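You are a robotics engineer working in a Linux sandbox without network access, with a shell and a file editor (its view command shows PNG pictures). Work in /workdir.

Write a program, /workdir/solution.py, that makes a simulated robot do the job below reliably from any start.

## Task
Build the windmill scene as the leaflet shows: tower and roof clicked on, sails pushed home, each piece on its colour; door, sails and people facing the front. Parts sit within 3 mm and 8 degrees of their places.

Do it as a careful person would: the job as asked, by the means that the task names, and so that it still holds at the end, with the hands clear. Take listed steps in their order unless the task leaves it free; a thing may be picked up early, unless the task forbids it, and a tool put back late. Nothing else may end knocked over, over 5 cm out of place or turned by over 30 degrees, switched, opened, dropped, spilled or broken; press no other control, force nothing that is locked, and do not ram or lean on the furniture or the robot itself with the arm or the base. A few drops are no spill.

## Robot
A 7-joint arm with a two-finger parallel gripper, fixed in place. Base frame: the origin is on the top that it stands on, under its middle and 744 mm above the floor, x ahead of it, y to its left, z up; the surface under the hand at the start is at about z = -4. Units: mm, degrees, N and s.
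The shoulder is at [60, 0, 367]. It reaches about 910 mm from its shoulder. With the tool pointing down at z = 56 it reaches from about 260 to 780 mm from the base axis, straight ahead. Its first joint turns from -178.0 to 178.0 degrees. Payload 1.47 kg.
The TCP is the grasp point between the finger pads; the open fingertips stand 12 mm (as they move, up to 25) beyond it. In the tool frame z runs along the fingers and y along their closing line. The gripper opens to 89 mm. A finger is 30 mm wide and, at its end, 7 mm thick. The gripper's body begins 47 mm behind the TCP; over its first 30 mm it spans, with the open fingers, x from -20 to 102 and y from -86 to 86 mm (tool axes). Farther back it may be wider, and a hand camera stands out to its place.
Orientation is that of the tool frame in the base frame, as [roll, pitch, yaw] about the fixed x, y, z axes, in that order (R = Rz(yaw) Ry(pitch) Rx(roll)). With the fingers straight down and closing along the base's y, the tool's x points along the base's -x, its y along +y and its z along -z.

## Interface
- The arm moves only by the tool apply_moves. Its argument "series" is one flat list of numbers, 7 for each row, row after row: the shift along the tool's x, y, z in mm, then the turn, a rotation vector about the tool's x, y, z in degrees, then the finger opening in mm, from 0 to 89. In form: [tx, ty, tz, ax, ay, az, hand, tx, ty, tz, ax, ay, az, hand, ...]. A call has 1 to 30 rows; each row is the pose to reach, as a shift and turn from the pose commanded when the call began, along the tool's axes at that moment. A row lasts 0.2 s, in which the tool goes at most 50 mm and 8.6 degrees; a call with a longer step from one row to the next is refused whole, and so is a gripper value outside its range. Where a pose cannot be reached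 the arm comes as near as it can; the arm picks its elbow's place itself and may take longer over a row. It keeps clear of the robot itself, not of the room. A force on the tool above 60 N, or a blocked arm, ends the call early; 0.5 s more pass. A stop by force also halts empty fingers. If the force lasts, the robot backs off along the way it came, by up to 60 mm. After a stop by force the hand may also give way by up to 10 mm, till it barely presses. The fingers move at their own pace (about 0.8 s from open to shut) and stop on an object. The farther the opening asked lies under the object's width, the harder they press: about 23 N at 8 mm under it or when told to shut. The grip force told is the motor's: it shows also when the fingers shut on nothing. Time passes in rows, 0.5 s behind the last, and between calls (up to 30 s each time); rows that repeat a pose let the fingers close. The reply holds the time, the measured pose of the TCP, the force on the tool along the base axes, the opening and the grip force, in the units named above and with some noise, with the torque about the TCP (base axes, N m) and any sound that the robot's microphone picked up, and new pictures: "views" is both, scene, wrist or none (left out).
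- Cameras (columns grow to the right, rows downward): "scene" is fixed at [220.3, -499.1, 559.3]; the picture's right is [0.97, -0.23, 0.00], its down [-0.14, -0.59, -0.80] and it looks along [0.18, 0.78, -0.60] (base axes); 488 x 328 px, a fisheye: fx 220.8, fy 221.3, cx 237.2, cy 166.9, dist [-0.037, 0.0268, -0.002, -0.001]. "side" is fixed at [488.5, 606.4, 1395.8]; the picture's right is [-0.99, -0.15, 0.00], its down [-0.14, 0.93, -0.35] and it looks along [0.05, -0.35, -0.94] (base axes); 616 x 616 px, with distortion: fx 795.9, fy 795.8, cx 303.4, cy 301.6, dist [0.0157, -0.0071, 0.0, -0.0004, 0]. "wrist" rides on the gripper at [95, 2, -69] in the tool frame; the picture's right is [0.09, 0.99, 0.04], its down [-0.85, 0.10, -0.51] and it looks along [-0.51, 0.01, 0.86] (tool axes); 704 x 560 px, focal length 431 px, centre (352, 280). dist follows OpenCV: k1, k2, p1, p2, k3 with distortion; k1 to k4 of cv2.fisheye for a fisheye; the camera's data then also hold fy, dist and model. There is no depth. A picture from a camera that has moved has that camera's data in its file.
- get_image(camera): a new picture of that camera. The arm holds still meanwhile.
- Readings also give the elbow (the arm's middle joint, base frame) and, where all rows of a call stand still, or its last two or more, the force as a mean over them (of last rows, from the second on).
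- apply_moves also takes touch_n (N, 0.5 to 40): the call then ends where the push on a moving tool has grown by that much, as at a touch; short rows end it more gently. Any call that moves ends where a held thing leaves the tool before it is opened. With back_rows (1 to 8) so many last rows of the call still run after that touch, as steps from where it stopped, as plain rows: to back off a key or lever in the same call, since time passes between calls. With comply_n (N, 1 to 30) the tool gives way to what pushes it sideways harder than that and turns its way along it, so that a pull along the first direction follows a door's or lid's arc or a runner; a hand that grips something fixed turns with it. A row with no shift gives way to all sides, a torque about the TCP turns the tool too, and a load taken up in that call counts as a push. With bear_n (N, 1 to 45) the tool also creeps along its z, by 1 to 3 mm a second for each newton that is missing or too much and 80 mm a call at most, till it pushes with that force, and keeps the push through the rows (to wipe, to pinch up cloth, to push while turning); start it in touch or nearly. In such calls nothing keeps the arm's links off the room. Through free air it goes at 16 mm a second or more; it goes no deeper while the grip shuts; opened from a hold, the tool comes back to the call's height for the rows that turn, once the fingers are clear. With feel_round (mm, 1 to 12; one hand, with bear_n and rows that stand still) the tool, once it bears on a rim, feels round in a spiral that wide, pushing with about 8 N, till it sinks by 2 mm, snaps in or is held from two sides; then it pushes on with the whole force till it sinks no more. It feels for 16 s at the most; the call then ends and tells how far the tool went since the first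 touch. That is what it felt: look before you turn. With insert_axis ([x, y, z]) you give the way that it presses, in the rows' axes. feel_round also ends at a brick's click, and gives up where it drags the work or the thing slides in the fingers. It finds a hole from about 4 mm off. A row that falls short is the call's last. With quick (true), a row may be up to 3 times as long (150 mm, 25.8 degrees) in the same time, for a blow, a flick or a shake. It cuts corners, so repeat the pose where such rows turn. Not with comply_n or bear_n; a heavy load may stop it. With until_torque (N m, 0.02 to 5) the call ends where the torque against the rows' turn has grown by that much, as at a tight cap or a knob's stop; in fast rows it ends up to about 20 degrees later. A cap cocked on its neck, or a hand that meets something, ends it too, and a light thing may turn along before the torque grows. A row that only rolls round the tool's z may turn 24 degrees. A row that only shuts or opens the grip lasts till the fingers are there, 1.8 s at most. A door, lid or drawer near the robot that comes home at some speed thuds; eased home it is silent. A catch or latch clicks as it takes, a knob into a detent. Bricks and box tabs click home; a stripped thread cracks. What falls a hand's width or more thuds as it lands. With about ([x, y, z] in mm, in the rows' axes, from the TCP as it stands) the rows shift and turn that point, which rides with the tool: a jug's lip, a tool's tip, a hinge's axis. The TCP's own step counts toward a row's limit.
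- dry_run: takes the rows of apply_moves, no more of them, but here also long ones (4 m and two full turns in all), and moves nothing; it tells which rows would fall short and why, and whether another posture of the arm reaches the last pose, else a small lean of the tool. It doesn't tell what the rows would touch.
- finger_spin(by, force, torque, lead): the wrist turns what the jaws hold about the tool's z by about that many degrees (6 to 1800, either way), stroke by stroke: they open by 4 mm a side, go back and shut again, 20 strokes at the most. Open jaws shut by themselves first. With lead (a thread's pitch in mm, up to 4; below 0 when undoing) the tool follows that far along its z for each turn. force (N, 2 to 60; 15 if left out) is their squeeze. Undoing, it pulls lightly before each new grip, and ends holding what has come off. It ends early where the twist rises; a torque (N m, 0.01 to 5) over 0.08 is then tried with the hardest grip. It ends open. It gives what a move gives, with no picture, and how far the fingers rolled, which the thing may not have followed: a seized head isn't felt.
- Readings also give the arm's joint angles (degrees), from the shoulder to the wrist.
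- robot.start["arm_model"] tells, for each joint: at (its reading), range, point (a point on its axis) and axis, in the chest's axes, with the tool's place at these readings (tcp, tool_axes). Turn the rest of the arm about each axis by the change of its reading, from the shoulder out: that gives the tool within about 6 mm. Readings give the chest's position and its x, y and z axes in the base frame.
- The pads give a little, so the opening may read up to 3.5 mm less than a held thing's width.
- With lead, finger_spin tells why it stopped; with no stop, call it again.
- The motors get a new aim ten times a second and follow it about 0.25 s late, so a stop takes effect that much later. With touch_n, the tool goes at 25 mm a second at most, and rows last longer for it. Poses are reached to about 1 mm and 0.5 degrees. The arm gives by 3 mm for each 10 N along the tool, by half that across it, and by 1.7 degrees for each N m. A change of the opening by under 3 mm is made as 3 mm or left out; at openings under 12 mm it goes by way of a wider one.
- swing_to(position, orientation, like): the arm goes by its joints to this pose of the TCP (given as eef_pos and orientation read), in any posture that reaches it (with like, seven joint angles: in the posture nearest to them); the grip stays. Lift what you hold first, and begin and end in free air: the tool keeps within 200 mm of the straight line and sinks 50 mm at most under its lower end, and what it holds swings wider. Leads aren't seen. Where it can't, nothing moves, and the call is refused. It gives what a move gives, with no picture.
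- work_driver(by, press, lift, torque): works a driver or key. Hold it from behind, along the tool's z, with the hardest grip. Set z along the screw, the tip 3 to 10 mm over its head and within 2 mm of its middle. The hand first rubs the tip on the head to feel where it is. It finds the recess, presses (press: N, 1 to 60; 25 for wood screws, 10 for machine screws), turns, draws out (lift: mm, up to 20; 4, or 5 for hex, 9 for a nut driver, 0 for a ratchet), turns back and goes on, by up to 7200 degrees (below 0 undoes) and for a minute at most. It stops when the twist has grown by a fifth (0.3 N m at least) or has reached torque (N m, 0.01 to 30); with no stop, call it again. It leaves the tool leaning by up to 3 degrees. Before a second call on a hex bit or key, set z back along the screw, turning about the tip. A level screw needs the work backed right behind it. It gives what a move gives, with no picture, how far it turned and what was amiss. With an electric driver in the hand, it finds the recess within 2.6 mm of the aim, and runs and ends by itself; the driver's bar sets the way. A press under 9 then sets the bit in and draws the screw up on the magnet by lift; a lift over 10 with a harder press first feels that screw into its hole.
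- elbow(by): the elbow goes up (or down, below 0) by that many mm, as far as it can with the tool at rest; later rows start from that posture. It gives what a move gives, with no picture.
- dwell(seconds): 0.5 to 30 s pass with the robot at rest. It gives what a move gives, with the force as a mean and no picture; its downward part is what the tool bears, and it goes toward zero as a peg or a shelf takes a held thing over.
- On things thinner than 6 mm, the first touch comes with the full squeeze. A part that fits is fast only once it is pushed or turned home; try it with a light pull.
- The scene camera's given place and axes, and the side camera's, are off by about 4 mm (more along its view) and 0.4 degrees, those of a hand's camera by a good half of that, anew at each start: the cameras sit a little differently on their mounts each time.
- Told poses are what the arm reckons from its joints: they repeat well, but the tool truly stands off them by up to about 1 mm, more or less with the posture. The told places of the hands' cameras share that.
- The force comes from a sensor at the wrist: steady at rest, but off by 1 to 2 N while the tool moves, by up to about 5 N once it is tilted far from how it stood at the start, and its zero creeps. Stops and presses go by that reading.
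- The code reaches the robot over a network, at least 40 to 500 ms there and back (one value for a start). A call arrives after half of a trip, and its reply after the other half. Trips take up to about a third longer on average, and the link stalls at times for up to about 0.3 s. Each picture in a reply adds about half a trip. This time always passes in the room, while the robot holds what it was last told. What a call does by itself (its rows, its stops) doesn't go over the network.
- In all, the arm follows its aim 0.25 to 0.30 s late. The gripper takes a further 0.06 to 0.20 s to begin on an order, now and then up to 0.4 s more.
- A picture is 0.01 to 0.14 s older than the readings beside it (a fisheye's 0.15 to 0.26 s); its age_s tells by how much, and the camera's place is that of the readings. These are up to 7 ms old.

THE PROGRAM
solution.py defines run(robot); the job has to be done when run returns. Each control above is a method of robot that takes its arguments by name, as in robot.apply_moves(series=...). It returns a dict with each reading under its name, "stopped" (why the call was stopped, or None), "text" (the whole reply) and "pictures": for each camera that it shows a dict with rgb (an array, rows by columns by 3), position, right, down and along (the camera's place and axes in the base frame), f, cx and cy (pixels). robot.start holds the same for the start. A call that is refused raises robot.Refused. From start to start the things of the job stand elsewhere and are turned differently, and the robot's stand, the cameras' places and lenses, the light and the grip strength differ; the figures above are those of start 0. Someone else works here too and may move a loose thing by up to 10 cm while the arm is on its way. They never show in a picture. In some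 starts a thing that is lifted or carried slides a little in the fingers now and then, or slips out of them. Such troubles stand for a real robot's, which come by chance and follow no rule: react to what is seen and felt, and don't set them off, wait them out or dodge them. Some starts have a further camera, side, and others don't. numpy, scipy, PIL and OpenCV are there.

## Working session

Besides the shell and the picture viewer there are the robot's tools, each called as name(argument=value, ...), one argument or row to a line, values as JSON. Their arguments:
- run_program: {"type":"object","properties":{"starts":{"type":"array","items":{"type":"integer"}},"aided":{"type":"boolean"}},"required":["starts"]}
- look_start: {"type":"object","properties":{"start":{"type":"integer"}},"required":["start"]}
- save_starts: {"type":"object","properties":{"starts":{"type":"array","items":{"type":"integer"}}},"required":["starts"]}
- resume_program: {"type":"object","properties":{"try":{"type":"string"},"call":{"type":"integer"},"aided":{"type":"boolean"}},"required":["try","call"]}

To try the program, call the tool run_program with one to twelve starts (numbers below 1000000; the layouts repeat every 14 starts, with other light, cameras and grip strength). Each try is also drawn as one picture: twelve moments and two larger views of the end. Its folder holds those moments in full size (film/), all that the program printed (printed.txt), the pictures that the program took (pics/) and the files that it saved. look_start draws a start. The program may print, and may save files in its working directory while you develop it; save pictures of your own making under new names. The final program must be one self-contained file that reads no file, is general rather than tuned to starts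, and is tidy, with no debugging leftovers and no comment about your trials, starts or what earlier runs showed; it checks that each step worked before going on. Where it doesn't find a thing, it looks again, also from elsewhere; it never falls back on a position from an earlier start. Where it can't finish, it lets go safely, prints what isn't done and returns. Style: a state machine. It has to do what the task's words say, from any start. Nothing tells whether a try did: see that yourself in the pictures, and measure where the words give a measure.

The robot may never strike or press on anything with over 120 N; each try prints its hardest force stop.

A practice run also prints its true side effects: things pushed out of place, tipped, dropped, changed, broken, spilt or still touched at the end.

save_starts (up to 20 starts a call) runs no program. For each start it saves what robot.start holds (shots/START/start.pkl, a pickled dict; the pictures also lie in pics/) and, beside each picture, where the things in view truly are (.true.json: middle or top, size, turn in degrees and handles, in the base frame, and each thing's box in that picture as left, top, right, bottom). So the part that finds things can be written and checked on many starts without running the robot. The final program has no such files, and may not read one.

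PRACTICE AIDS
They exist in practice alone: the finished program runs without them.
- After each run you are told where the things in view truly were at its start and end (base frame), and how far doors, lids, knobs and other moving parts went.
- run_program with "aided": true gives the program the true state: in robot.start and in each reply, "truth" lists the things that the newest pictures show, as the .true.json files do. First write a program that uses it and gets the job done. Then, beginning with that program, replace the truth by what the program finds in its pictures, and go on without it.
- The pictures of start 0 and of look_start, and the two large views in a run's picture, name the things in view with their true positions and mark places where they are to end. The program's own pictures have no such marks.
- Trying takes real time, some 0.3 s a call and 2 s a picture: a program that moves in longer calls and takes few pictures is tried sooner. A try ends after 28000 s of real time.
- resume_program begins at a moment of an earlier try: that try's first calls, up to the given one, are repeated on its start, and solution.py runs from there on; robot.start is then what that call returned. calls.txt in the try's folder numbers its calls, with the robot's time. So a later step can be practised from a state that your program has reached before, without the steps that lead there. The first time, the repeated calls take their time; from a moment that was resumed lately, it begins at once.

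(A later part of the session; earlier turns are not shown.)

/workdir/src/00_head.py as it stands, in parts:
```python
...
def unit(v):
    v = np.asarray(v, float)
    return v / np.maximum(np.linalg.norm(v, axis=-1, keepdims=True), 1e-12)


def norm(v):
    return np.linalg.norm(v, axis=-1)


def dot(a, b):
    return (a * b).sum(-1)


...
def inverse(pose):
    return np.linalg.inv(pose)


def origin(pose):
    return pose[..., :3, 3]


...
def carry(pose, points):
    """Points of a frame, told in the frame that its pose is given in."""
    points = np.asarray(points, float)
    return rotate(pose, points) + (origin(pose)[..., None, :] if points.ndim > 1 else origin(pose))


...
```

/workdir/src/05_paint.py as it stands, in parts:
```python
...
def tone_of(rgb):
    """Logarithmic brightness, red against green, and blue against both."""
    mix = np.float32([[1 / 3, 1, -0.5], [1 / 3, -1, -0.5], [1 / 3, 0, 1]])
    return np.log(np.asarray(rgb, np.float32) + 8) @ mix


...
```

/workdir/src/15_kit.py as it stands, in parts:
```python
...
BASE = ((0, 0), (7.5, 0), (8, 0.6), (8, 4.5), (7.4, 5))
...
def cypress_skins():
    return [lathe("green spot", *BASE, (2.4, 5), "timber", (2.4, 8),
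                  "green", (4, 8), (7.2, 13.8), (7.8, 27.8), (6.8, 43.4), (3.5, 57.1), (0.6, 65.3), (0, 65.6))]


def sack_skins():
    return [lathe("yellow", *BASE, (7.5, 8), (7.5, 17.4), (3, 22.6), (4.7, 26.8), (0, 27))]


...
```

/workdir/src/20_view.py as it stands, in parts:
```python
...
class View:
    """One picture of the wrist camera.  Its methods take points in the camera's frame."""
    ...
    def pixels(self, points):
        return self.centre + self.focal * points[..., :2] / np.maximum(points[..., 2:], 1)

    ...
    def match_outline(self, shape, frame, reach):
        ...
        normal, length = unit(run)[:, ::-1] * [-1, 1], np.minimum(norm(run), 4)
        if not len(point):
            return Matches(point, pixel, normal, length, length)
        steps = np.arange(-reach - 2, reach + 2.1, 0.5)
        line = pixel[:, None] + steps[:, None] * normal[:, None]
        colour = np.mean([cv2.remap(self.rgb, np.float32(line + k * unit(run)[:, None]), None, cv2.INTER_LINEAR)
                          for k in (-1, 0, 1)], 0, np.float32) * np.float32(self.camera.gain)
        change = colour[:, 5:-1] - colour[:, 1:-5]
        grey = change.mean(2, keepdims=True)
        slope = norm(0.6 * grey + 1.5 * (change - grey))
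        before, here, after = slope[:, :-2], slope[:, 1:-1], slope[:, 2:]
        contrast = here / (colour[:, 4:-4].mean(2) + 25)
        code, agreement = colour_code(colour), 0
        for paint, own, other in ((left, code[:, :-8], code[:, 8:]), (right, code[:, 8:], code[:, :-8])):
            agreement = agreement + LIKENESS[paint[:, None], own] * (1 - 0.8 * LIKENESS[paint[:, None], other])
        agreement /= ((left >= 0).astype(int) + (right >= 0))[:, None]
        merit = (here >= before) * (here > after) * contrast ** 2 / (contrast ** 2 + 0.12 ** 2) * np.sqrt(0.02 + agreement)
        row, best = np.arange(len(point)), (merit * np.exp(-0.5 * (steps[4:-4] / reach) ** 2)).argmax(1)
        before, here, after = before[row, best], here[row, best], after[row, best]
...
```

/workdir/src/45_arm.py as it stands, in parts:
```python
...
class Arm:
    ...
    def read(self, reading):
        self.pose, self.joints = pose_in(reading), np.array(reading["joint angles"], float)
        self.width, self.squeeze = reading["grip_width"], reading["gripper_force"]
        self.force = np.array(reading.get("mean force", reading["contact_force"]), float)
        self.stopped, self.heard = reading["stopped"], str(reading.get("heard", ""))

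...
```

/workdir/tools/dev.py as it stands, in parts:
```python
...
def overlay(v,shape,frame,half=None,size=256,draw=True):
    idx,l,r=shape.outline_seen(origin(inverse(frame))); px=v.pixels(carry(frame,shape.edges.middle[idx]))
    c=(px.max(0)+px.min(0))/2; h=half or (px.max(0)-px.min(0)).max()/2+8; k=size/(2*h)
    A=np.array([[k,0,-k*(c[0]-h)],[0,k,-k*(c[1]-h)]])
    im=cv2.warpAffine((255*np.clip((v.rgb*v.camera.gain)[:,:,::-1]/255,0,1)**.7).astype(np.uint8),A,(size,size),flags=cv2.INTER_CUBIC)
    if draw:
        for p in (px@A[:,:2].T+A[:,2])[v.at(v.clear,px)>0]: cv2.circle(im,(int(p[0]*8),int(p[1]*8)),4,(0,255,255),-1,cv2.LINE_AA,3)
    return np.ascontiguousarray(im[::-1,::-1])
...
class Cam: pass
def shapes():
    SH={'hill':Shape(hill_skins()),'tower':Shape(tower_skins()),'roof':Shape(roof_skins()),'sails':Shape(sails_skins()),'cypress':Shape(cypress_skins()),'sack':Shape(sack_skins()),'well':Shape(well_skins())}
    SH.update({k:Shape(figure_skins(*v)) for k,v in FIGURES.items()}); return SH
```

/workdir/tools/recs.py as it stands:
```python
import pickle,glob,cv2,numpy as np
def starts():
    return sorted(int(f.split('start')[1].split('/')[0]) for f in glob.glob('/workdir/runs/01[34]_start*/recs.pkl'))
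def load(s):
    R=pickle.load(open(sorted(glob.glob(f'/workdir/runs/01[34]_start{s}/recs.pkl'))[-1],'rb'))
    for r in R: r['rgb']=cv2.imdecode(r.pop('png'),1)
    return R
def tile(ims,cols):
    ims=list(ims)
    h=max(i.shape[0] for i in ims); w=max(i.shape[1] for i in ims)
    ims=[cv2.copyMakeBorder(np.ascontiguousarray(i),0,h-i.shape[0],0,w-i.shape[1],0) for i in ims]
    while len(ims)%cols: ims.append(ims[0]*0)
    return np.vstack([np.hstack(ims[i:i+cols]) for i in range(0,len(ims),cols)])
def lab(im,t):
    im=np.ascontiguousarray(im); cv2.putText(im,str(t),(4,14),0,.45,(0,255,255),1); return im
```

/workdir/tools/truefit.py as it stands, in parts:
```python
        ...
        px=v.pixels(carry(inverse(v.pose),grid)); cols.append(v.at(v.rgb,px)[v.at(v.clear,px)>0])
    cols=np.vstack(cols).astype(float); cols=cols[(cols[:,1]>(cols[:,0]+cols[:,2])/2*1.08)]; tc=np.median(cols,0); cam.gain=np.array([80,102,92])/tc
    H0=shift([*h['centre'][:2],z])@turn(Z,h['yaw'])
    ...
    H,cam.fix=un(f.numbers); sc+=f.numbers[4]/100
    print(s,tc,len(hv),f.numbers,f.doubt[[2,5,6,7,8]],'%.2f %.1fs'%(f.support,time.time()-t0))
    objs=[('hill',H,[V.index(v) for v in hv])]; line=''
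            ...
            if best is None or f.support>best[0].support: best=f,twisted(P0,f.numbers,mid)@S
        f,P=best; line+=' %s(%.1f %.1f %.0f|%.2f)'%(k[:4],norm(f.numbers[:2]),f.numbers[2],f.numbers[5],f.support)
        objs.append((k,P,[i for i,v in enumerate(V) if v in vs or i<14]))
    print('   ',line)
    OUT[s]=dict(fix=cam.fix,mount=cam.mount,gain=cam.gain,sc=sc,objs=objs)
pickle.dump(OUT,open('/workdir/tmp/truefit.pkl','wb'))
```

```bash
cd /workdir; cat > tools/colplot.py <<'EOF'
from dev import *
import collections
S=pickle.load(open('/workdir/tmp/colsamp.pkl','rb'))
D=collections.defaultdict(lambda:collections.defaultdict(list))
for s,i,k,pa,c,n in S:
    if i>=14 or k=='table': D[(k,pa)][s].append(c)
tab={s:np.median(np.vstack(v),0) for s,v in D[('table','table')].items()}
pl={s:np.median(np.vstack(v),0) for s,v in D[('hill','plaster')].items()}
def tone(c): return np.log(np.asarray(c,float)+8)@np.array([[1/3,1,-.5],[1/3,-1,-.5],[1/3,0,1]])
rows=[]
for key in D:
    out=''
    for mode in (0,1,2):
        M=[];W=[]
        for s,v in D[key].items():
            g=[np.array([80,100,92])/tab[s],np.sqrt(np.array([80,100,92])/tab[s]*np.array([128,112,78])/pl[s]),100/tab[s][1]][mode]
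            t=tone(np.vstack(v)*g); M.append(np.median(t,0)); W.append((np.percentile(t,75,0)-np.percentile(t,25,0))/1.35)
            if mode==1: pass
        M=np.array(M)
        if mode==1:
            rgb=np.exp(np.median(M,0)@np.linalg.inv(np.array([[1/3,1,-.5],[1/3,-1,-.5],[1/3,0,1]])))-8
            out+=' rgb%s tone%s within%s'%(rgb.round().astype(int),np.median(M,0),np.median(W,0))
            rows.append(lab(np.hstack([np.zeros((16,200,3),np.uint8)]+[np.tile(np.uint8(255*np.clip(np.median(np.vstack(D[key][s]),0)*np.sqrt(np.array([80,100,92])/tab[s]*np.array([128,112,78])/pl[s])/255,0,1)**.7)[::-1] if s in D[key] else np.zeros(3,np.uint8),(16,50,1)) for s in tab]),key[0][:8]+' '+key[1]))
        out+=' sd%s'%(M.std(0)*100).round().astype(int)
    print('%-24s'%(key[0][:8]+' '+key[1]),out)
cv2.imwrite('/workdir/tmp/a.png',np.vstack(rows))
EOF
cd tools; python colplot.py
```

```text
table table               sd[1 2 3] rgb[ 84 104  98] tone[ 4.63 -0.19  0.05] within[0.22 0.2  0.24] sd[4 2 3] sd[2 5 5]
hill plaster              sd[8 4 7] rgb[118 109  79] tone[ 4.69  0.08 -0.33] within[0.09 0.01 0.02] sd[4 2 3] sd[8 6 7]
hill hollow               sd[6 4 7] rgb[81 74 53] tone[ 4.34  0.08 -0.34] within[0.27 0.01 0.03] sd[4 2 4] sd[7 6 8]
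hill green spot           sd[10  6  6] rgb[34 66 39] tone[ 3.96 -0.57 -0.16] within[0.19 0.11 0.06] sd[9 6 6] sd[10  6  6]
hill brown                sd[9 4 7] rgb[48 37 31] tone[ 3.83  0.22 -0.25] within[0.25 0.03 0.04] sd[7 2 4] sd[9 6 7]
hill red                  sd[10  8 11] rgb[90 32 33] tone[ 4.    0.91 -0.41] within[0.25 0.09 0.04] sd[8 7 9] sd[10 11 11]
hill yellow               sd[13  3 11] rgb[101  85  31] tone[ 4.29  0.17 -0.95] within[0.22 0.01 0.1 ] sd[12  2  9] sd[13  6 13]
hill slate                sd[11  4  6] rgb[30 32 33] tone[ 3.68 -0.03  0.06] within[0.24 0.05 0.1 ] sd[10  3  5] sd[12  6  5]
hill white                sd[10  4  6] rgb[116 121 122] tone[ 4.85 -0.04  0.03] within[0.28 0.01 0.02] sd[8 2 4] sd[10  5  5]
hill purple               sd[9 6 8] rgb[54 38 84] tone[4.15 0.31 0.54] within[0.26 0.04 0.06] sd[8 5 7] sd[10  7  5]
hill blue                 sd[12  7 10] rgb[32 50 97] tone[ 4.14 -0.36  0.77] within[0.19 0.11 0.1 ] sd[11  7 10] sd[12  7  7]
sails axle                sd[40 17 16] rgb[32 26 20] tone[ 3.52  0.18 -0.27] within[0.3  0.13 0.2 ] sd[40 17 15] sd[39 16 18]
sails knob                sd[12 10 14] rgb[65 23 19] tone[ 3.67  0.87 -0.57] within[0.5  0.21 0.17] sd[12 10 11] sd[12 12 13]
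sails spar                sd[10  5  9] rgb[55 40 31] tone[ 3.89  0.27 -0.35] within[0.3  0.05 0.07] sd[9 3 6] sd[11  6  9]
sails cloth               sd[9 4 7] rgb[113 112 105] tone[ 4.77  0.01 -0.06] within[0.25 0.09 0.16] sd[7 2 4] sd[8 5 6]
cypress green spot        sd[7 6 6] rgb[23 50 30] tone[ 3.71 -0.6  -0.12] within[0.27 0.05 0.04] sd[8 6 5] sd[7 6 6]
cypress green             sd[5 7 7] rgb[23 42 26] tone[ 3.62 -0.47 -0.15] within[0.21 0.06 0.05] sd[5 7 4] sd[5 7 7]
cypress timber            sd[25  5  7] rgb[ 9 18  9] tone[ 2.97 -0.45 -0.21] within[0.41 0.13 0.08] sd[25  6  6] sd[25  6  8]
shepherd brown            sd[7 7 7] rgb[41 31 26] tone[ 3.69  0.23 -0.26] within[0.21 0.05 0.08] sd[7 6 5] sd[7 9 7]
shepherd slate            sd[12  9  7] rgb[21 22 21] tone[ 3.38 -0.04 -0.02] within[0.28 0.09 0.08] sd[12  9  6] sd[13 10  7]
shepherd white            sd[31  4  7] rgb[104 109 106] tone[ 4.74 -0.04 -0.01] within[0.21 0.02 0.04] sd[31  3  5] sd[31  5  5]
shepherd skin             sd[16  4  7] rgb[63 49 38] tone[ 4.05  0.21 -0.34] within[0.37 0.05 0.08] sd[17  3  5] sd[17  7  7]
shepherd felt             sd[7 4 6] rgb[32 31 30] tone[ 3.67  0.04 -0.04] within[0.23 0.03 0.04] sd[8 3 4] sd[8 6 5]
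drummer black             sd[10  4  5] rgb[28 30 32] tone[ 3.65 -0.05  0.07] within[0.24 0.03 0.03] sd[10  4  4] sd[10  6  5]
drummer red               sd[13 22 13] rgb[76 24 27] tone[ 3.81  0.96 -0.41] within[0.23 0.13 0.09] sd[13 21 12] sd[13 21 12]
drummer blue              sd[20 10 28] rgb[20 33 57] tone[ 3.74 -0.37  0.66] within[0.17 0.1  0.17] sd[20 10 30] sd[20 10 30]
drummer linen             sd[25 12  7] rgb[76 74 68] tone[ 4.39  0.03 -0.09] within[0.36 0.07 0.06] sd[25 12  6] sd[24 12  6]
drummer skin              sd[20 11  8] rgb[67 50 37] tone[ 4.05  0.26 -0.39] within[0.2  0.11 0.08] sd[19 10  6] sd[19 11  8]
well slate                sd[10  4  6] rgb[23 25 26] tone[ 3.48 -0.07  0.07] within[0.25 0.04 0.05] sd[9 3 4] sd[10  6  5]
well water                sd[10  9 10] rgb[29 44 58] tone[ 3.92 -0.34  0.4 ] within[0.22 0.13 0.12] sd[10 10 11] sd[10  8 10]
sack yellow               sd[21 12 13] rgb[75 69 37] tone[ 4.19  0.08 -0.58] within[0.36 0.04 0.24] sd[20 12 12] sd[22 13 13]
miller white              sd[20  4  6] rgb[103 109 107] tone[ 4.74 -0.05  0.01] within[0.31 0.02 0.04] sd[19  2  5] sd[20  5  4]
miller skin               sd[19  9 10] rgb[89 72 57] tone[ 4.38  0.19 -0.31] within[0.31 0.05 0.08] sd[19  8 11] sd[19  9  9]
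miller grey               sd[21 10  9] rgb[56 63 68] tone[ 4.25 -0.11  0.12] within[0.29 0.03 0.05] sd[22 10  7] sd[21 12  8]
miller bread              sd[25 12 21] rgb[66 49 28] tone[ 3.98  0.26 -0.58] within[0.25 0.07 0.2 ] sd[26 12 22] sd[25 13 19]
lavender purple           sd[ 8 11 12] rgb[47 32 74] tone[4.03 0.33 0.56] within[0.25 0.06 0.06] sd[ 9 10 12] sd[ 8 11 12]
lavender linen            sd[27 11  9] rgb[84 84 77] tone[ 4.49 -0.   -0.08] within[0.14 0.02 0.03] sd[28 10  7] sd[27 12  7]
lavender skin             sd[22 22 24] rgb[69 54 45] tone[ 4.15  0.21 -0.26] within[0.29 0.06 0.23] sd[22 21 23] sd[21 22 22]
lavender straw            sd[11  4  8] rgb[118 104  56] tone[ 4.57  0.12 -0.62] within[0.22 0.02 0.09] sd[13  3  6] sd[10  7  9]
lavender bread            sd[22 16 19] rgb[58 46 29] tone[ 3.93  0.2  -0.47] within[0.15 0.03 0.13] sd[22 15 19] sd[22 17 20]
lavender lilac            sd[23 13 12] rgb[ 76  69 102] tone[4.49 0.09 0.32] within[0.22 0.03 0.05] sd[24 12 12] sd[23 13 10]
water ca white            sd[11  4  5] rgb[132 138 139] tone[ 4.97 -0.05  0.03] within[0.21 0.01 0.03] sd[13  2  4] sd[11  5  4]
water ca blue             sd[10  8  8] rgb[23 41 81] tone[ 3.93 -0.46  0.83] within[0.25 0.07 0.09] sd[11  8  8] sd[10  7  6]
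water ca linen            sd[18  4  7] rgb[84 86 78] tone[ 4.51 -0.03 -0.07] within[0.16 0.02 0.03] sd[19  2  5] sd[17  5  7]
water ca skin             sd[16  3  4] rgb[80 65 53] tone[ 4.29  0.19 -0.28] within[0.26 0.07 0.16] sd[16  2  4] sd[15  6  4]
water ca jug              sd[22  6  9] rgb[32 59 39] tone[ 3.91 -0.52 -0.1 ] within[0.27 0.08 0.07] sd[22  5 10] sd[21  6  9]
tower stone               sd[9 7 9] rgb[119 114  93] tone[ 4.76  0.04 -0.2 ] within[0.23 0.01 0.02] sd[7 6 7] sd[9 7 8]
tower door                sd[35 19 34] rgb[30 54 89] tone[ 4.12 -0.49  0.69] within[0.1  0.04 0.04] sd[36 20 36] sd[37 23 37]
tower hollow              sd[33  4 11] rgb[51 48 38] tone[ 3.97  0.05 -0.23] within[0.28 0.02 0.04] sd[34  3 10] sd[32  6 12]
tower black               sd[58  8  7] rgb[21 23 25] tone[ 3.43 -0.09  0.08] within[0.09 0.03 0.05] sd[58  7  6] sd[58  6  7]
roof timber               sd[15  5  8] rgb[36 27 21] tone[ 3.57  0.21 -0.31] within[0.29 0.05 0.08] sd[15  3  6] sd[15  6  7]
roof tile                 sd[ 9  6 10] rgb[106  55  39] tone[ 4.24  0.6  -0.58] within[0.26 0.02 0.04] sd[8 4 9] sd[ 9  7 10]
roof brass                sd[13  5 13] rgb[42 39 15] tone[ 3.64  0.06 -0.73] within[0.18 0.03 0.11] sd[12  3 12] sd[13  4 13]
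```

View /workdir/tmp/a.png

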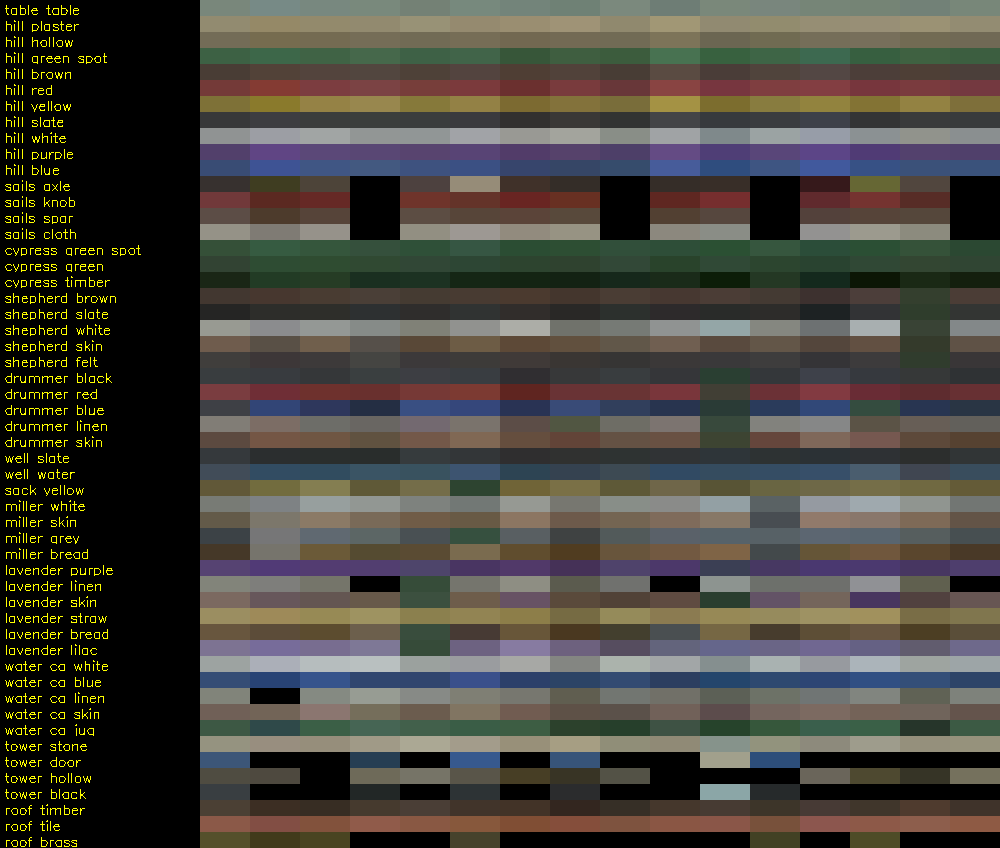

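```bash
cd /workdir; cat > tools/tabplot.py <<'EOF'
from dev import *
F=pickle.load(open('/workdir/tmp/truefit.pkl','rb')); ims=[]
for s in (23,24,31,18):
    R=load(s); cam=Cam(); cam.__dict__.update(F[s]); V=[View(cam,r,r['w']) for r in R]
    T=[P for k,P,_ in F[s]['objs'] if k=='tower'][0]
    i=min(range(14),key=lambda i:norm(V[i].pixels(carry(inverse(V[i].pose),origin(T)))-V[i].centre))
    for j in (i,[n for n,r in enumerate(R) if r['tag']=='mill tower'][0]):
        v=V[j]; im=cv2.GaussianBlur(np.float32(v.rgb*cam.gain),(0,0),.8); t=tone_of(im)-TONES[0]
        a=np.uint8(np.clip(im*1.4,0,255))[::-1,::-1,::-1]; b=np.uint8(np.clip(128+np.stack([t[...,2],-t[...,1]/2-t[...,2]/2,t[...,1]],-1)*900,0,255))[::-1,::-1]
        ims+=[lab(cv2.resize(x,None,fx=.55,fy=.55,interpolation=cv2.INTER_NEAREST),s) for x in (a,b)]
cv2.imwrite('/workdir/tmp/a.png',tile(ims,4))
EOF
cd tools; python tabplot.py
```

```text
(no output)
```

View /workdir/tmp/a.png

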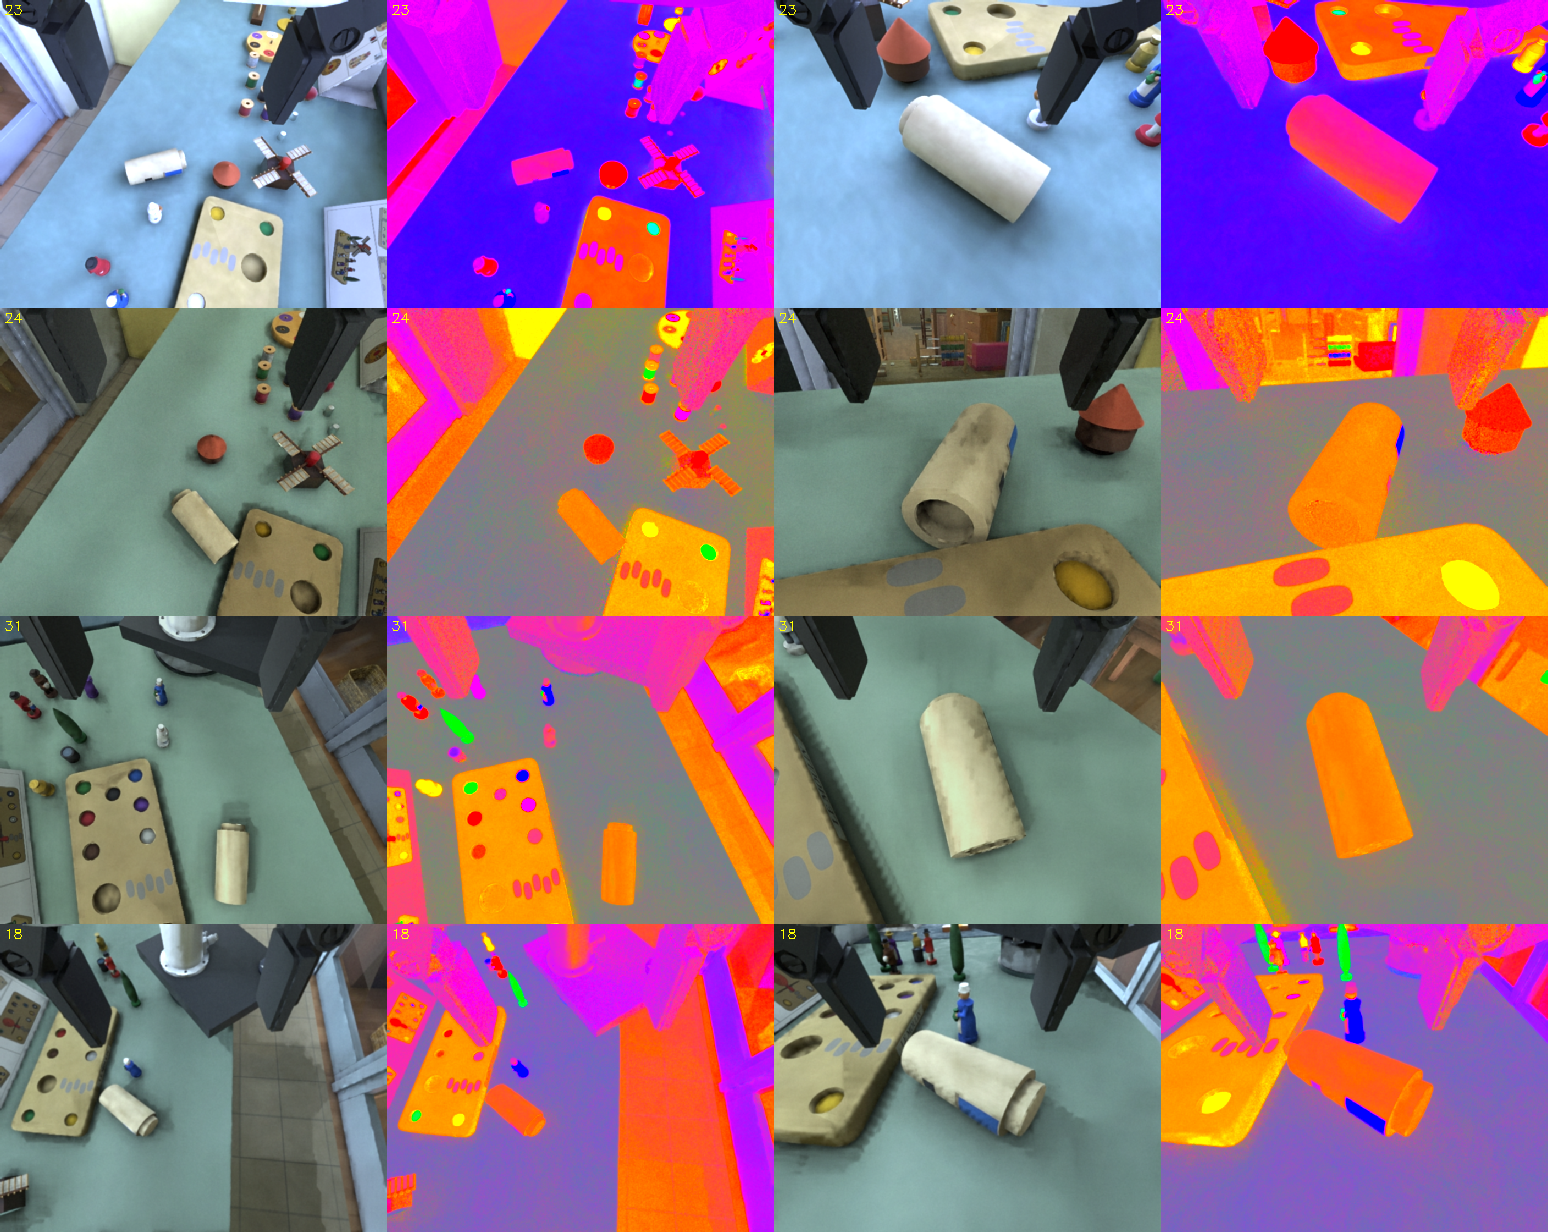

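```bash
cd /workdir; cat > tools/colplot.py <<'EOF'
from dev import *
import collections
S=pickle.load(open('/workdir/tmp/colsamp.pkl','rb'))
D=collections.defaultdict(lambda:collections.defaultdict(list))
MIX=np.array([[1/3,1,-.5],[1/3,-1,-.5],[1/3,0,1]])
def tone(c): return np.log(np.asarray(c,float)+8)@MIX
def mode(c,bw=.04):
    c=c[::1+len(c)//600]; t=tone(c)[:,1:]; d=norm(t[:,None]-t); return np.median(c[d[np.exp(-(d/bw)**2).sum(1).argmax()]<1.5*bw],0)
for s,i,k,pa,c,n in S:
    D[(k,pa)][s].append(c)
tab={s:mode(np.vstack(v[:10])) for s,v in D[('table','table')].items()}
for s,v in D[('table','table')].items():
    t=np.array([tone(mode(c)) for c in v])-tone(tab[s]); t=t[norm(t[:,1:])<.15]
    print(s,tab[s],tone(tab[s]),len(t),len(v),t.min(0),t.max(0))
for key in D:
    M=[];W=[]
    for s,v in D[key].items():
        c=np.vstack(v)*np.array([80,100,92])/tab[s]; m=tone(mode(c,.08)); t=tone(c); t=t[norm(t[:,1:]-m[1:])<.25]; M.append(m); W.append(np.percentile(t[:,0],[5,95])-m[0])
    M=np.array(M); m=np.median(M,0)
    rgb=np.exp(m@np.linalg.inv(MIX))-8; h=unit(m[1:]); o=np.c_[M[:,0]-m[0],(M[:,1:]-m[1:])@h,(M[:,1:]-m[1:])@[h[1],-h[0]]]
    print('%-22s'%(key[0][:8]+' '+key[1]),rgb.round().astype(int),'sat %.2f'%norm(m[1:]),'mad',(148*np.median(abs(o),0)).round().astype(int),'2nd max',(100*np.sort(abs(o),0)[-2]).round().astype(int),'shade',np.median(W,0))
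EOF
cd tools; python colplot.py
```

```text
14 [ 99. 123. 125.] [ 4.81 -0.2   0.12] 37 41 [-0.17 -0.01 -0.03] [0.16 0.02 0.02]
15 [ 90. 106.  97.] [ 4.66 -0.15 -0.01] 38 41 [-0.28 -0.02 -0.05] [0.05 0.02 0.01]
16 [83. 98. 93.] [ 4.6  -0.15  0.03] 36 38 [-0.48 -0.01 -0.02] [0.1  0.01 0.02]
17 [ 78. 103. 102.] [ 4.62 -0.26  0.12] 34 39 [-0.13 -0.02 -0.02] [0.13 0.01 0.02]
18 [83.  98.5 96. ] [ 4.61 -0.16  0.05] 35 41 [-0.12 -0.02 -0.02] [0.2  0.13 0.01]
19 [81. 98. 87.] [ 4.57 -0.17 -0.02] 37 39 [-0.1  -0.01 -0.02] [0.15 0.02 0.01]
20 [81. 95. 87.] [ 4.56 -0.15 -0.01] 38 40 [-0.18 -0.01 -0.02] [0.18 0.02 0.02]
21 [84. 98. 95.] [ 4.61 -0.14  0.04] 34 40 [-0.12 -0.   -0.01] [0.12 0.02 0.02]
22 [ 91. 123. 122.] [ 4.78 -0.28  0.13] 36 39 [-0.23 -0.01 -0.01] [0.13 0.01 0.01]
23 [81. 92. 90.] [ 4.56 -0.12  0.04] 35 39 [-0.37 -0.02 -0.02] [0.07 0.02 0.02]
24 [ 99.5 117.  116. ] [ 4.78 -0.15  0.07] 34 39 [-0.21 -0.01 -0.02] [0.14 0.02 0.01]
25 [103. 115. 109.] [ 4.76 -0.1   0.  ] 36 38 [-0.25 -0.01 -0.02] [0.12 0.   0.  ]
26 [ 98. 126. 112.] [ 4.78 -0.23  0.01] 36 39 [-0.1  -0.01 -0.01] [0.18 0.01 0.02]
27 [69. 84. 75.] [ 4.43 -0.18 -0.01] 35 40 [-0.22 -0.01 -0.03] [0.23 0.02 0.01]
30 [ 93. 106. 100.] [ 4.68 -0.12  0.01] 38 40 [-0.25 -0.01 -0.01] [0.14 0.01 0.01]
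31 [131. 151. 140.] [ 5.   -0.13 -0.  ] 33 37 [-0.11 -0.01 -0.02] [0.18 0.01 0.01]
table table            [79 99 91] sat 0.20 mad [3 1 0] 2nd max [3 1 1] shade [-0.61  0.17]
hill plaster           [113 103  72] sat 0.38 mad [12  6  2] 2nd max [15  8  7] shade [-0.46  0.12]
hill hollow            [77 69 48] sat 0.38 mad [8 6 3] 2nd max [15  9  6] shade [-0.58  0.27]
hill green spot        [30 62 35] sat 0.63 mad [9 7 6] 2nd max [20  9  9] shade [-0.35  0.21]
hill brown             [45 34 28] sat 0.37 mad [9 6 2] 2nd max [25 11  6] shade [-0.43  0.35]
hill red               [86 30 31] sat 1.00 mad [ 9  8 10] 2nd max [19 11 12] shade [-0.47  0.21]
hill yellow            [98 81 28] sat 1.00 mad [16 10  4] 2nd max [22 21  7] shade [-0.41  0.23]
hill slate             [28 29 30] sat 0.05 mad [6 4 4] 2nd max [26  9  6] shade [-0.36  0.22]
hill white             [113 117 111] sat 0.05 mad [12  4  6] 2nd max [28  6  7] shade [-0.53  0.25]
hill purple            [52 36 79] sat 0.61 mad [8 6 4] 2nd max [26 14  8] shade [-0.45  0.25]
hill blue              [29 47 88] sat 0.84 mad [9 8 5] 2nd max [27 21  8] shade [-0.37  0.19]
sails axle             [42 33 30] sat 0.26 mad [35  8  3] 2nd max [33 25 14] shade [-0.39  0.36]
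sails knob             [70 23 19] sat 1.10 mad [38 10 15] 2nd max [44 17 15] shade [-0.61  0.52]
sails spar             [56 41 31] sat 0.43 mad [ 9 10  4] 2nd max [14 10  5] shade [-0.57  0.53]
sails cloth            [119 118 104] sat 0.12 mad [11  3  2] 2nd max [19  9  5] shade [-0.41  0.17]
cypress timber         [14 29 15] sat 0.56 mad [15 11  5] 2nd max [21 12 10] shade [-0.82  0.37]
cypress green spot     [24 50 28] sat 0.61 mad [10  5  6] 2nd max [14  9 15] shade [-0.58  0.35]
cypress green          [24 41 25] sat 0.47 mad [7 8 6] 2nd max [18 11  9] shade [-0.5   0.31]
shepherd brown         [43 33 26] sat 0.37 mad [8 6 3] 2nd max [19 13  5] shade [-0.52  0.28]
shepherd slate         [23 24 22] sat 0.06 mad [16  5  6] 2nd max [24  8  9] shade [-0.56  0.36]
shepherd white         [109 114 105] sat 0.07 mad [27  3  5] 2nd max [33  6  8] shade [-0.5   0.28]
shepherd skin          [64 52 39] sat 0.39 mad [18  8  2] 2nd max [29 14  6] shade [-0.68  0.56]
shepherd felt          [36 34 32] sat 0.07 mad [11  5  2] 2nd max [13  9  5] shade [-0.49  0.26]
drummer black          [30 32 33] sat 0.07 mad [11  3  1] 2nd max [17  9  6] shade [-0.55  0.32]
drummer red            [77 23 25] sat 1.10 mad [14 11 13] 2nd max [27 15 19] shade [-0.52  0.29]
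drummer blue           [19 33 60] sat 0.82 mad [23 14  6] 2nd max [39 27 19] shade [-0.29  0.15]
drummer linen          [87 85 76] sat 0.12 mad [14  4  4] 2nd max [29 11  6] shade [-0.69  0.35]
drummer skin           [71 54 39] sat 0.46 mad [22  7  6] 2nd max [28 13 15] shade [-0.43  0.37]
well slate             [25 27 27] sat 0.09 mad [13  3  4] 2nd max [23  7  7] shade [-0.59  0.52]
well water             [30 52 69] sat 0.67 mad [23 10  3] 2nd max [27 42  8] shade [-0.26  0.16]
sack yellow            [82 76 40] sat 0.60 mad [15 13  5] 2nd max [27 21  6] shade [-0.56  0.42]
miller white           [112 118 112] sat 0.05 mad [14  3  6] 2nd max [30  6  6] shade [-0.66  0.36]
miller skin            [97 84 70] sat 0.26 mad [30 20  5] 2nd max [57 26  6] shade [-0.51  0.34]
miller grey            [58 66 68] sat 0.14 mad [23  7  4] 2nd max [33  9  6] shade [-0.67  0.56]
miller bread           [70 52 32] sat 0.60 mad [22 15  5] 2nd max [40 58  8] shade [-0.46  0.35]
lavender purple        [47 31 74] sat 0.67 mad [6 8 6] 2nd max [17 14  7] shade [-0.52  0.27]
lavender straw         [131 115  63] sat 0.63 mad [9 5 3] 2nd max [17 14  7] shade [-0.38  0.22]
lavender skin          [67 52 44] sat 0.34 mad [24 20 15] 2nd max [47 54 50] shade [-0.3  0.3]
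lavender lilac         [78 70 99] sat 0.29 mad [9 7 6] 2nd max [25  9  7] shade [-0.44  0.29]
lavender linen         [77 79 70] sat 0.10 mad [19  5  5] 2nd max [52 10  9] shade [-0.31  0.17]
lavender bread         [54 43 29] sat 0.47 mad [19 26 10] 2nd max [57 58 15] shade [-0.21  0.18]
water ca white         [138 144 139] sat 0.04 mad [9 3 3] 2nd max [18  4  8] shade [-0.56  0.22]
water ca blue          [22 41 81] sat 0.97 mad [21 10  3] 2nd max [23 15 12] shade [-0.58  0.3 ]
water ca skin          [92 76 63] sat 0.31 mad [ 7 22  4] 2nd max [19 22  6] shade [-0.5   0.36]
water ca jug           [34 62 43] sat 0.52 mad [16  8  4] 2nd max [45 32 10] shade [-0.49  0.22]
water ca linen         [86 88 76] sat 0.12 mad [20  8  6] 2nd max [40  9  7] shade [-0.29  0.24]
tower hollow           [54 51 38] sat 0.28 mad [47  8  4] 2nd max [53 27  9] shade [-0.42  0.44]
tower stone            [126 121  96] sat 0.23 mad [10  7  4] 2nd max [20  9  8] shade [-0.59  0.2 ]
tower door             [29 52 81] sat 0.80 mad [21 32  7] 2nd max [48 61  9] shade [-0.21  0.11]
tower black            [28 31 29] sat 0.07 mad [38  8 17] 2nd max [81  7 25] shade [-0.24  0.17]
roof timber            [39 30 23] sat 0.38 mad [13  8  4] 2nd max [18 10  6] shade [-0.55  0.27]
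roof tile              [108  55  38] sat 0.87 mad [11  6  7] 2nd max [12 13 14] shade [-0.41  0.24]
roof brass             [29 25 14] sat 0.47 mad [16  9  4] 2nd max [26 28  6] shade [-0.29  0.31]
```

```bash
cd /workdir; cat > src/05_paint.py <<'EOF'

# ---------------------------------------------------------------- colours

# RGB of each paint in a picture that is balanced on the table top.
COLOURS = {
    "table": (80, 100, 92), "plaster": (113, 103, 72), "hollow": (70, 64, 45), "stone": (122, 117, 93),
    "door": (27, 52, 88), "black": (29, 31, 32), "timber": (38, 30, 23), "tile": (108, 55, 38),
    "brass": (48, 43, 17), "axle": (85, 76, 36), "knob": (74, 24, 20), "spar": (56, 41, 31),
    "cloth": (117, 116, 104), "green spot": (26, 54, 31), "green": (24, 42, 25), "brown": (44, 33, 27),
    "red": (80, 26, 28), "yellow": (90, 76, 27), "sacking": (84, 78, 43), "slate": (26, 28, 28),
    "white": (118, 123, 118), "purple": (49, 33, 76), "blue": (24, 42, 82), "water": (30, 50, 67),
    "linen": (86, 86, 76), "skin": (78, 61, 46), "grey": (58, 66, 69), "felt": (35, 33, 31),
    "straw": (127, 112, 61), "bread": (66, 50, 29), "lilac": (78, 70, 101), "jug": (33, 60, 40),
    "paper": (95, 98, 94),
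}
PAINT = {name: index for index, name in enumerate(COLOURS)}
TABLE = PAINT["table"]


def tone_of(rgb):
    """Logarithmic brightness, and a tint of red against green and blue against both."""
    mix = np.float32([[1 / 3, 1, -0.5], [1 / 3, -1, -0.5], [1 / 3, 0, 1]])
    return np.log(np.asarray(rgb, np.float32) + 8) @ mix


TONES = tone_of(list(COLOURS.values()))


def colour_code(rgb):
    """Sorts colours into 16 steps of brightness and 64 x 64 tints, finest near the table's."""
    tone = tone_of(rgb) - TONES[TABLE]
    light = np.clip(11 + 5 * tone[..., 0], 0, 15).astype(np.uint16)
    tint = np.clip(32 + 9 * np.arcsinh(10 * tone[..., 1:]), 0, 63).astype(np.uint16)
    return (light * 64 + tint[..., 0]) * 64 + tint[..., 1]


def likeness_table():
    """How like each paint each coded colour is, from 0 to 1; a last row stands for no paint."""
    steps = np.indices((16, 64, 64), np.float32).reshape(3, -1).T + 0.5
    light, tint = TONES[TABLE, 0] + (steps[:, 0] - 11) / 5, TONES[TABLE, 1:] + np.sinh((steps[:, 1:] - 32) / 9) / 10
    likeness = np.zeros((len(TONES) + 1, len(steps)), np.float32)
    for row, tone in zip(likeness, TONES):
        shade = np.maximum(light - tone[0] - 0.3, 0) / 0.25 + np.maximum(tone[0] - light - 0.6, 0) / 0.35
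        strength, hue, off = norm(tone[1:]), unit(tone[1:]), tint - tone[1:]
        row[:] = np.exp(-0.5 * (shade ** 2 + (off @ hue / (0.12 + 0.2 * strength)) ** 2
                                + (off @ [hue[1], -hue[0]] / (0.09 + 0.16 * strength)) ** 2))
    likeness[TABLE] *= np.exp(-(norm(tint - TONES[TABLE, 1:]) / (0.04 + 1.7 * np.exp(-light))) ** 4)
    return np.where(np.arange(len(likeness))[:, None] == TABLE, likeness, likeness * (1 - likeness[TABLE]))


LIKENESS = likeness_table()
EOF
python - <<'EOF'
import re
s=open('/workdir/src/15_kit.py').read()
s=s.replace('''(2.4, 5), "timber", (2.4, 8),
                  "green",''','''(2.4, 5), (2.4, 8),
                  "green",''').replace('''*BASE, (7.5, 8)''','''*BASE, "sacking", (7.5, 8)''')
open('/workdir/src/15_kit.py','w').write(s)
s=open('/workdir/src/20_view.py').read()
s=s.replace('''        grey = change.mean(2, keepdims=True)
        slope = norm(0.6 * grey + 1.5 * (change - grey))
''','''        shade = unit(colour[:, 3:-3] + 4)
        slope = norm(2 * change - 1.55 * shade * dot(change, shade)[..., None])
''')
open('/workdir/src/20_view.py','w').write(s)
s=open('/workdir/tools/truefit.py').read()
s=s.replace("cols=cols[(cols[:,1]>(cols[:,0]+cols[:,2])/2*1.08)]; tc=np.median(cols,0); cam.gain=np.array([80,102,92])/tc","tc=mode(cols); cam.gain=np.array([80,100,92])/tc")
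s=s.replace("OUT={}","""OUT={}
def mode(c,bw=.03):
    c=c[::1+len(c)//600]; t=tone_of(c)[:,1:]; d=norm(t[:,None]-t); return np.mean(c[d[np.exp(-(d/bw)**2).sum(1).argmax()]<1.5*bw],0)""")
s=s.replace("    print(s,tc,len(hv),f.numbers,f.doubt[[2,5,6,7,8]],'%.2f %.1fs'%(f.support,time.time()-t0))","    print(s,f.numbers,'%.2f'%(f.support))")
s=s.replace("line+=' %s(%.1f %.1f %.0f|%.2f)'%(k[:4],norm(f.numbers[:2]),f.numbers[2],f.numbers[5],f.support)","ST.setdefault(k,[]).append([norm(f.numbers[:2]),f.numbers[2],f.numbers[5],f.support])").replace("    print('   ',line)\n","").replace("OUT={}","OUT={}; ST={}")
s+="for k,v in ST.items(): print(k,np.mean(v,0),np.std(v,0))\n"
open('/workdir/tools/truefit.py','w').write(s)
EOF
cd tools; python truefit.py
cat > showfit.py <<'EOF'
from dev import *
SH=shapes(); F=pickle.load(open('/workdir/tmp/truefit.pkl','rb')); ims=[]
for s in map(int,sys.argv[1:]):
    R=load(s); cam=Cam(); cam.__dict__.update(F[s]); V=[View(cam,r,r['w']) for r in R]
    for k,P,vs in F[s]['objs'][1:]:
        v=V[vs[-1]]; ims.append(lab(overlay(v,SH[k],inverse(v.pose)@P),k))
cv2.imwrite('/workdir/tmp/a.png',tile(ims,6))
EOF
python showfit.py 24 26
```

```text
14 [-0.35  0.54  0.64  0.56 -0.59  0.35  2.82 -2.21  0.13  0.1  -0.25] 0.69
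15 [-0.48 -0.4   0.32 -0.46 -0.16 -1.04  2.93 -1.91  0.33  0.06 -0.05] 0.64
16 [ 0.55  0.62  0.24  0.03 -0.13  1.62  0.14 -3.92 -0.04 -0.29  0.11] 0.61
17 [-0.71 -0.48  0.41 -0.35 -0.33 -0.98 -0.15  0.19 -0.19 -0.05  0.21] 0.65
18 [ 0.03  0.35 -0.97  0.21 -0.31  0.86 -0.88  0.79  0.1   0.05  0.23] 0.63
19 [-0.77  0.55  0.47  0.06 -0.44  0.51 -1.28 -0.92 -0.11 -0.01  0.24] 0.71
20 [-0.69 -0.36 -0.09 -0.42 -0.06 -0.06  1.59 -2.1  -0.09 -0.23 -0.06] 0.64
21 [ 0.17 -0.74 -0.22  0.24 -0.35 -0.88 -0.57  2.25  0.18 -0.19 -0.08] 0.64
22 [-0.24  0.1   0.46  0.28  0.02 -1.28 -0.08 -1.08  0.07  0.18 -0.08] 0.68
23 [ 0.71  0.24 -0.54  0.15 -0.61  0.76 -0.47 -4.68  0.11  0.03 -0.17] 0.67
24 [ 0.16 -0.51 -0.11 -0.47 -0.43  1.76  0.17 -5.94 -0.13  0.15  0.07] 0.63
25 [ 0.44  0.3   0.06  0.16 -0.    0.4  -0.86  0.19  0.23  0.12  0.08] 0.65
26 [-0.04  0.64 -0.63 -0.4  -0.68  0.57 -0.2   0.72  0.29  0.07 -0.12] 0.71
27 [ 0.69 -0.23  0.26  0.34 -0.19 -0.64 -1.64 -0.19  0.    0.03 -0.04] 0.69
30 [-0.6  -1.17 -0.02 -0.16 -0.35  1.41  0.77 -0.99  0.08  0.09  0.05] 0.67
31 [ 0.4  -0.02  0.61 -0.26 -0.08 -1.15 -1.79  2.54 -0.16 -0.1   0.17] 0.66
sails [0.79 0.72 0.07 0.45] [0.45 0.96 0.29 0.05]
cypress [ 0.56  0.32 -0.23  0.74] [0.31 0.24 1.18 0.04]
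shepherd [ 0.6   0.49 -0.06  0.6 ] [0.29 0.22 0.62 0.07]
drummer [ 0.74  0.63 -0.28  0.59] [0.36 0.19 0.78 0.08]
well [ 0.74  0.44 -0.69  0.69] [0.27 0.17 1.3  0.05]
sack [0.55 0.56 0.44 0.56] [0.29 0.23 0.96 0.07]
miller [0.62 0.62 0.28 0.51] [0.23 0.28 0.8  0.09]
lavender seller [0.63 0.65 0.17 0.62] [0.3  0.19 0.91 0.1 ]
water carrier [ 0.48  0.66 -0.31  0.63] [0.24 0.25 1.14 0.03]
tower [ 0.55  0.39 -0.05  0.6 ] [0.31 0.63 0.33 0.16]
roof [ 0.66  0.36 -0.    0.69] [0.35 0.49 0.89 0.05]
```

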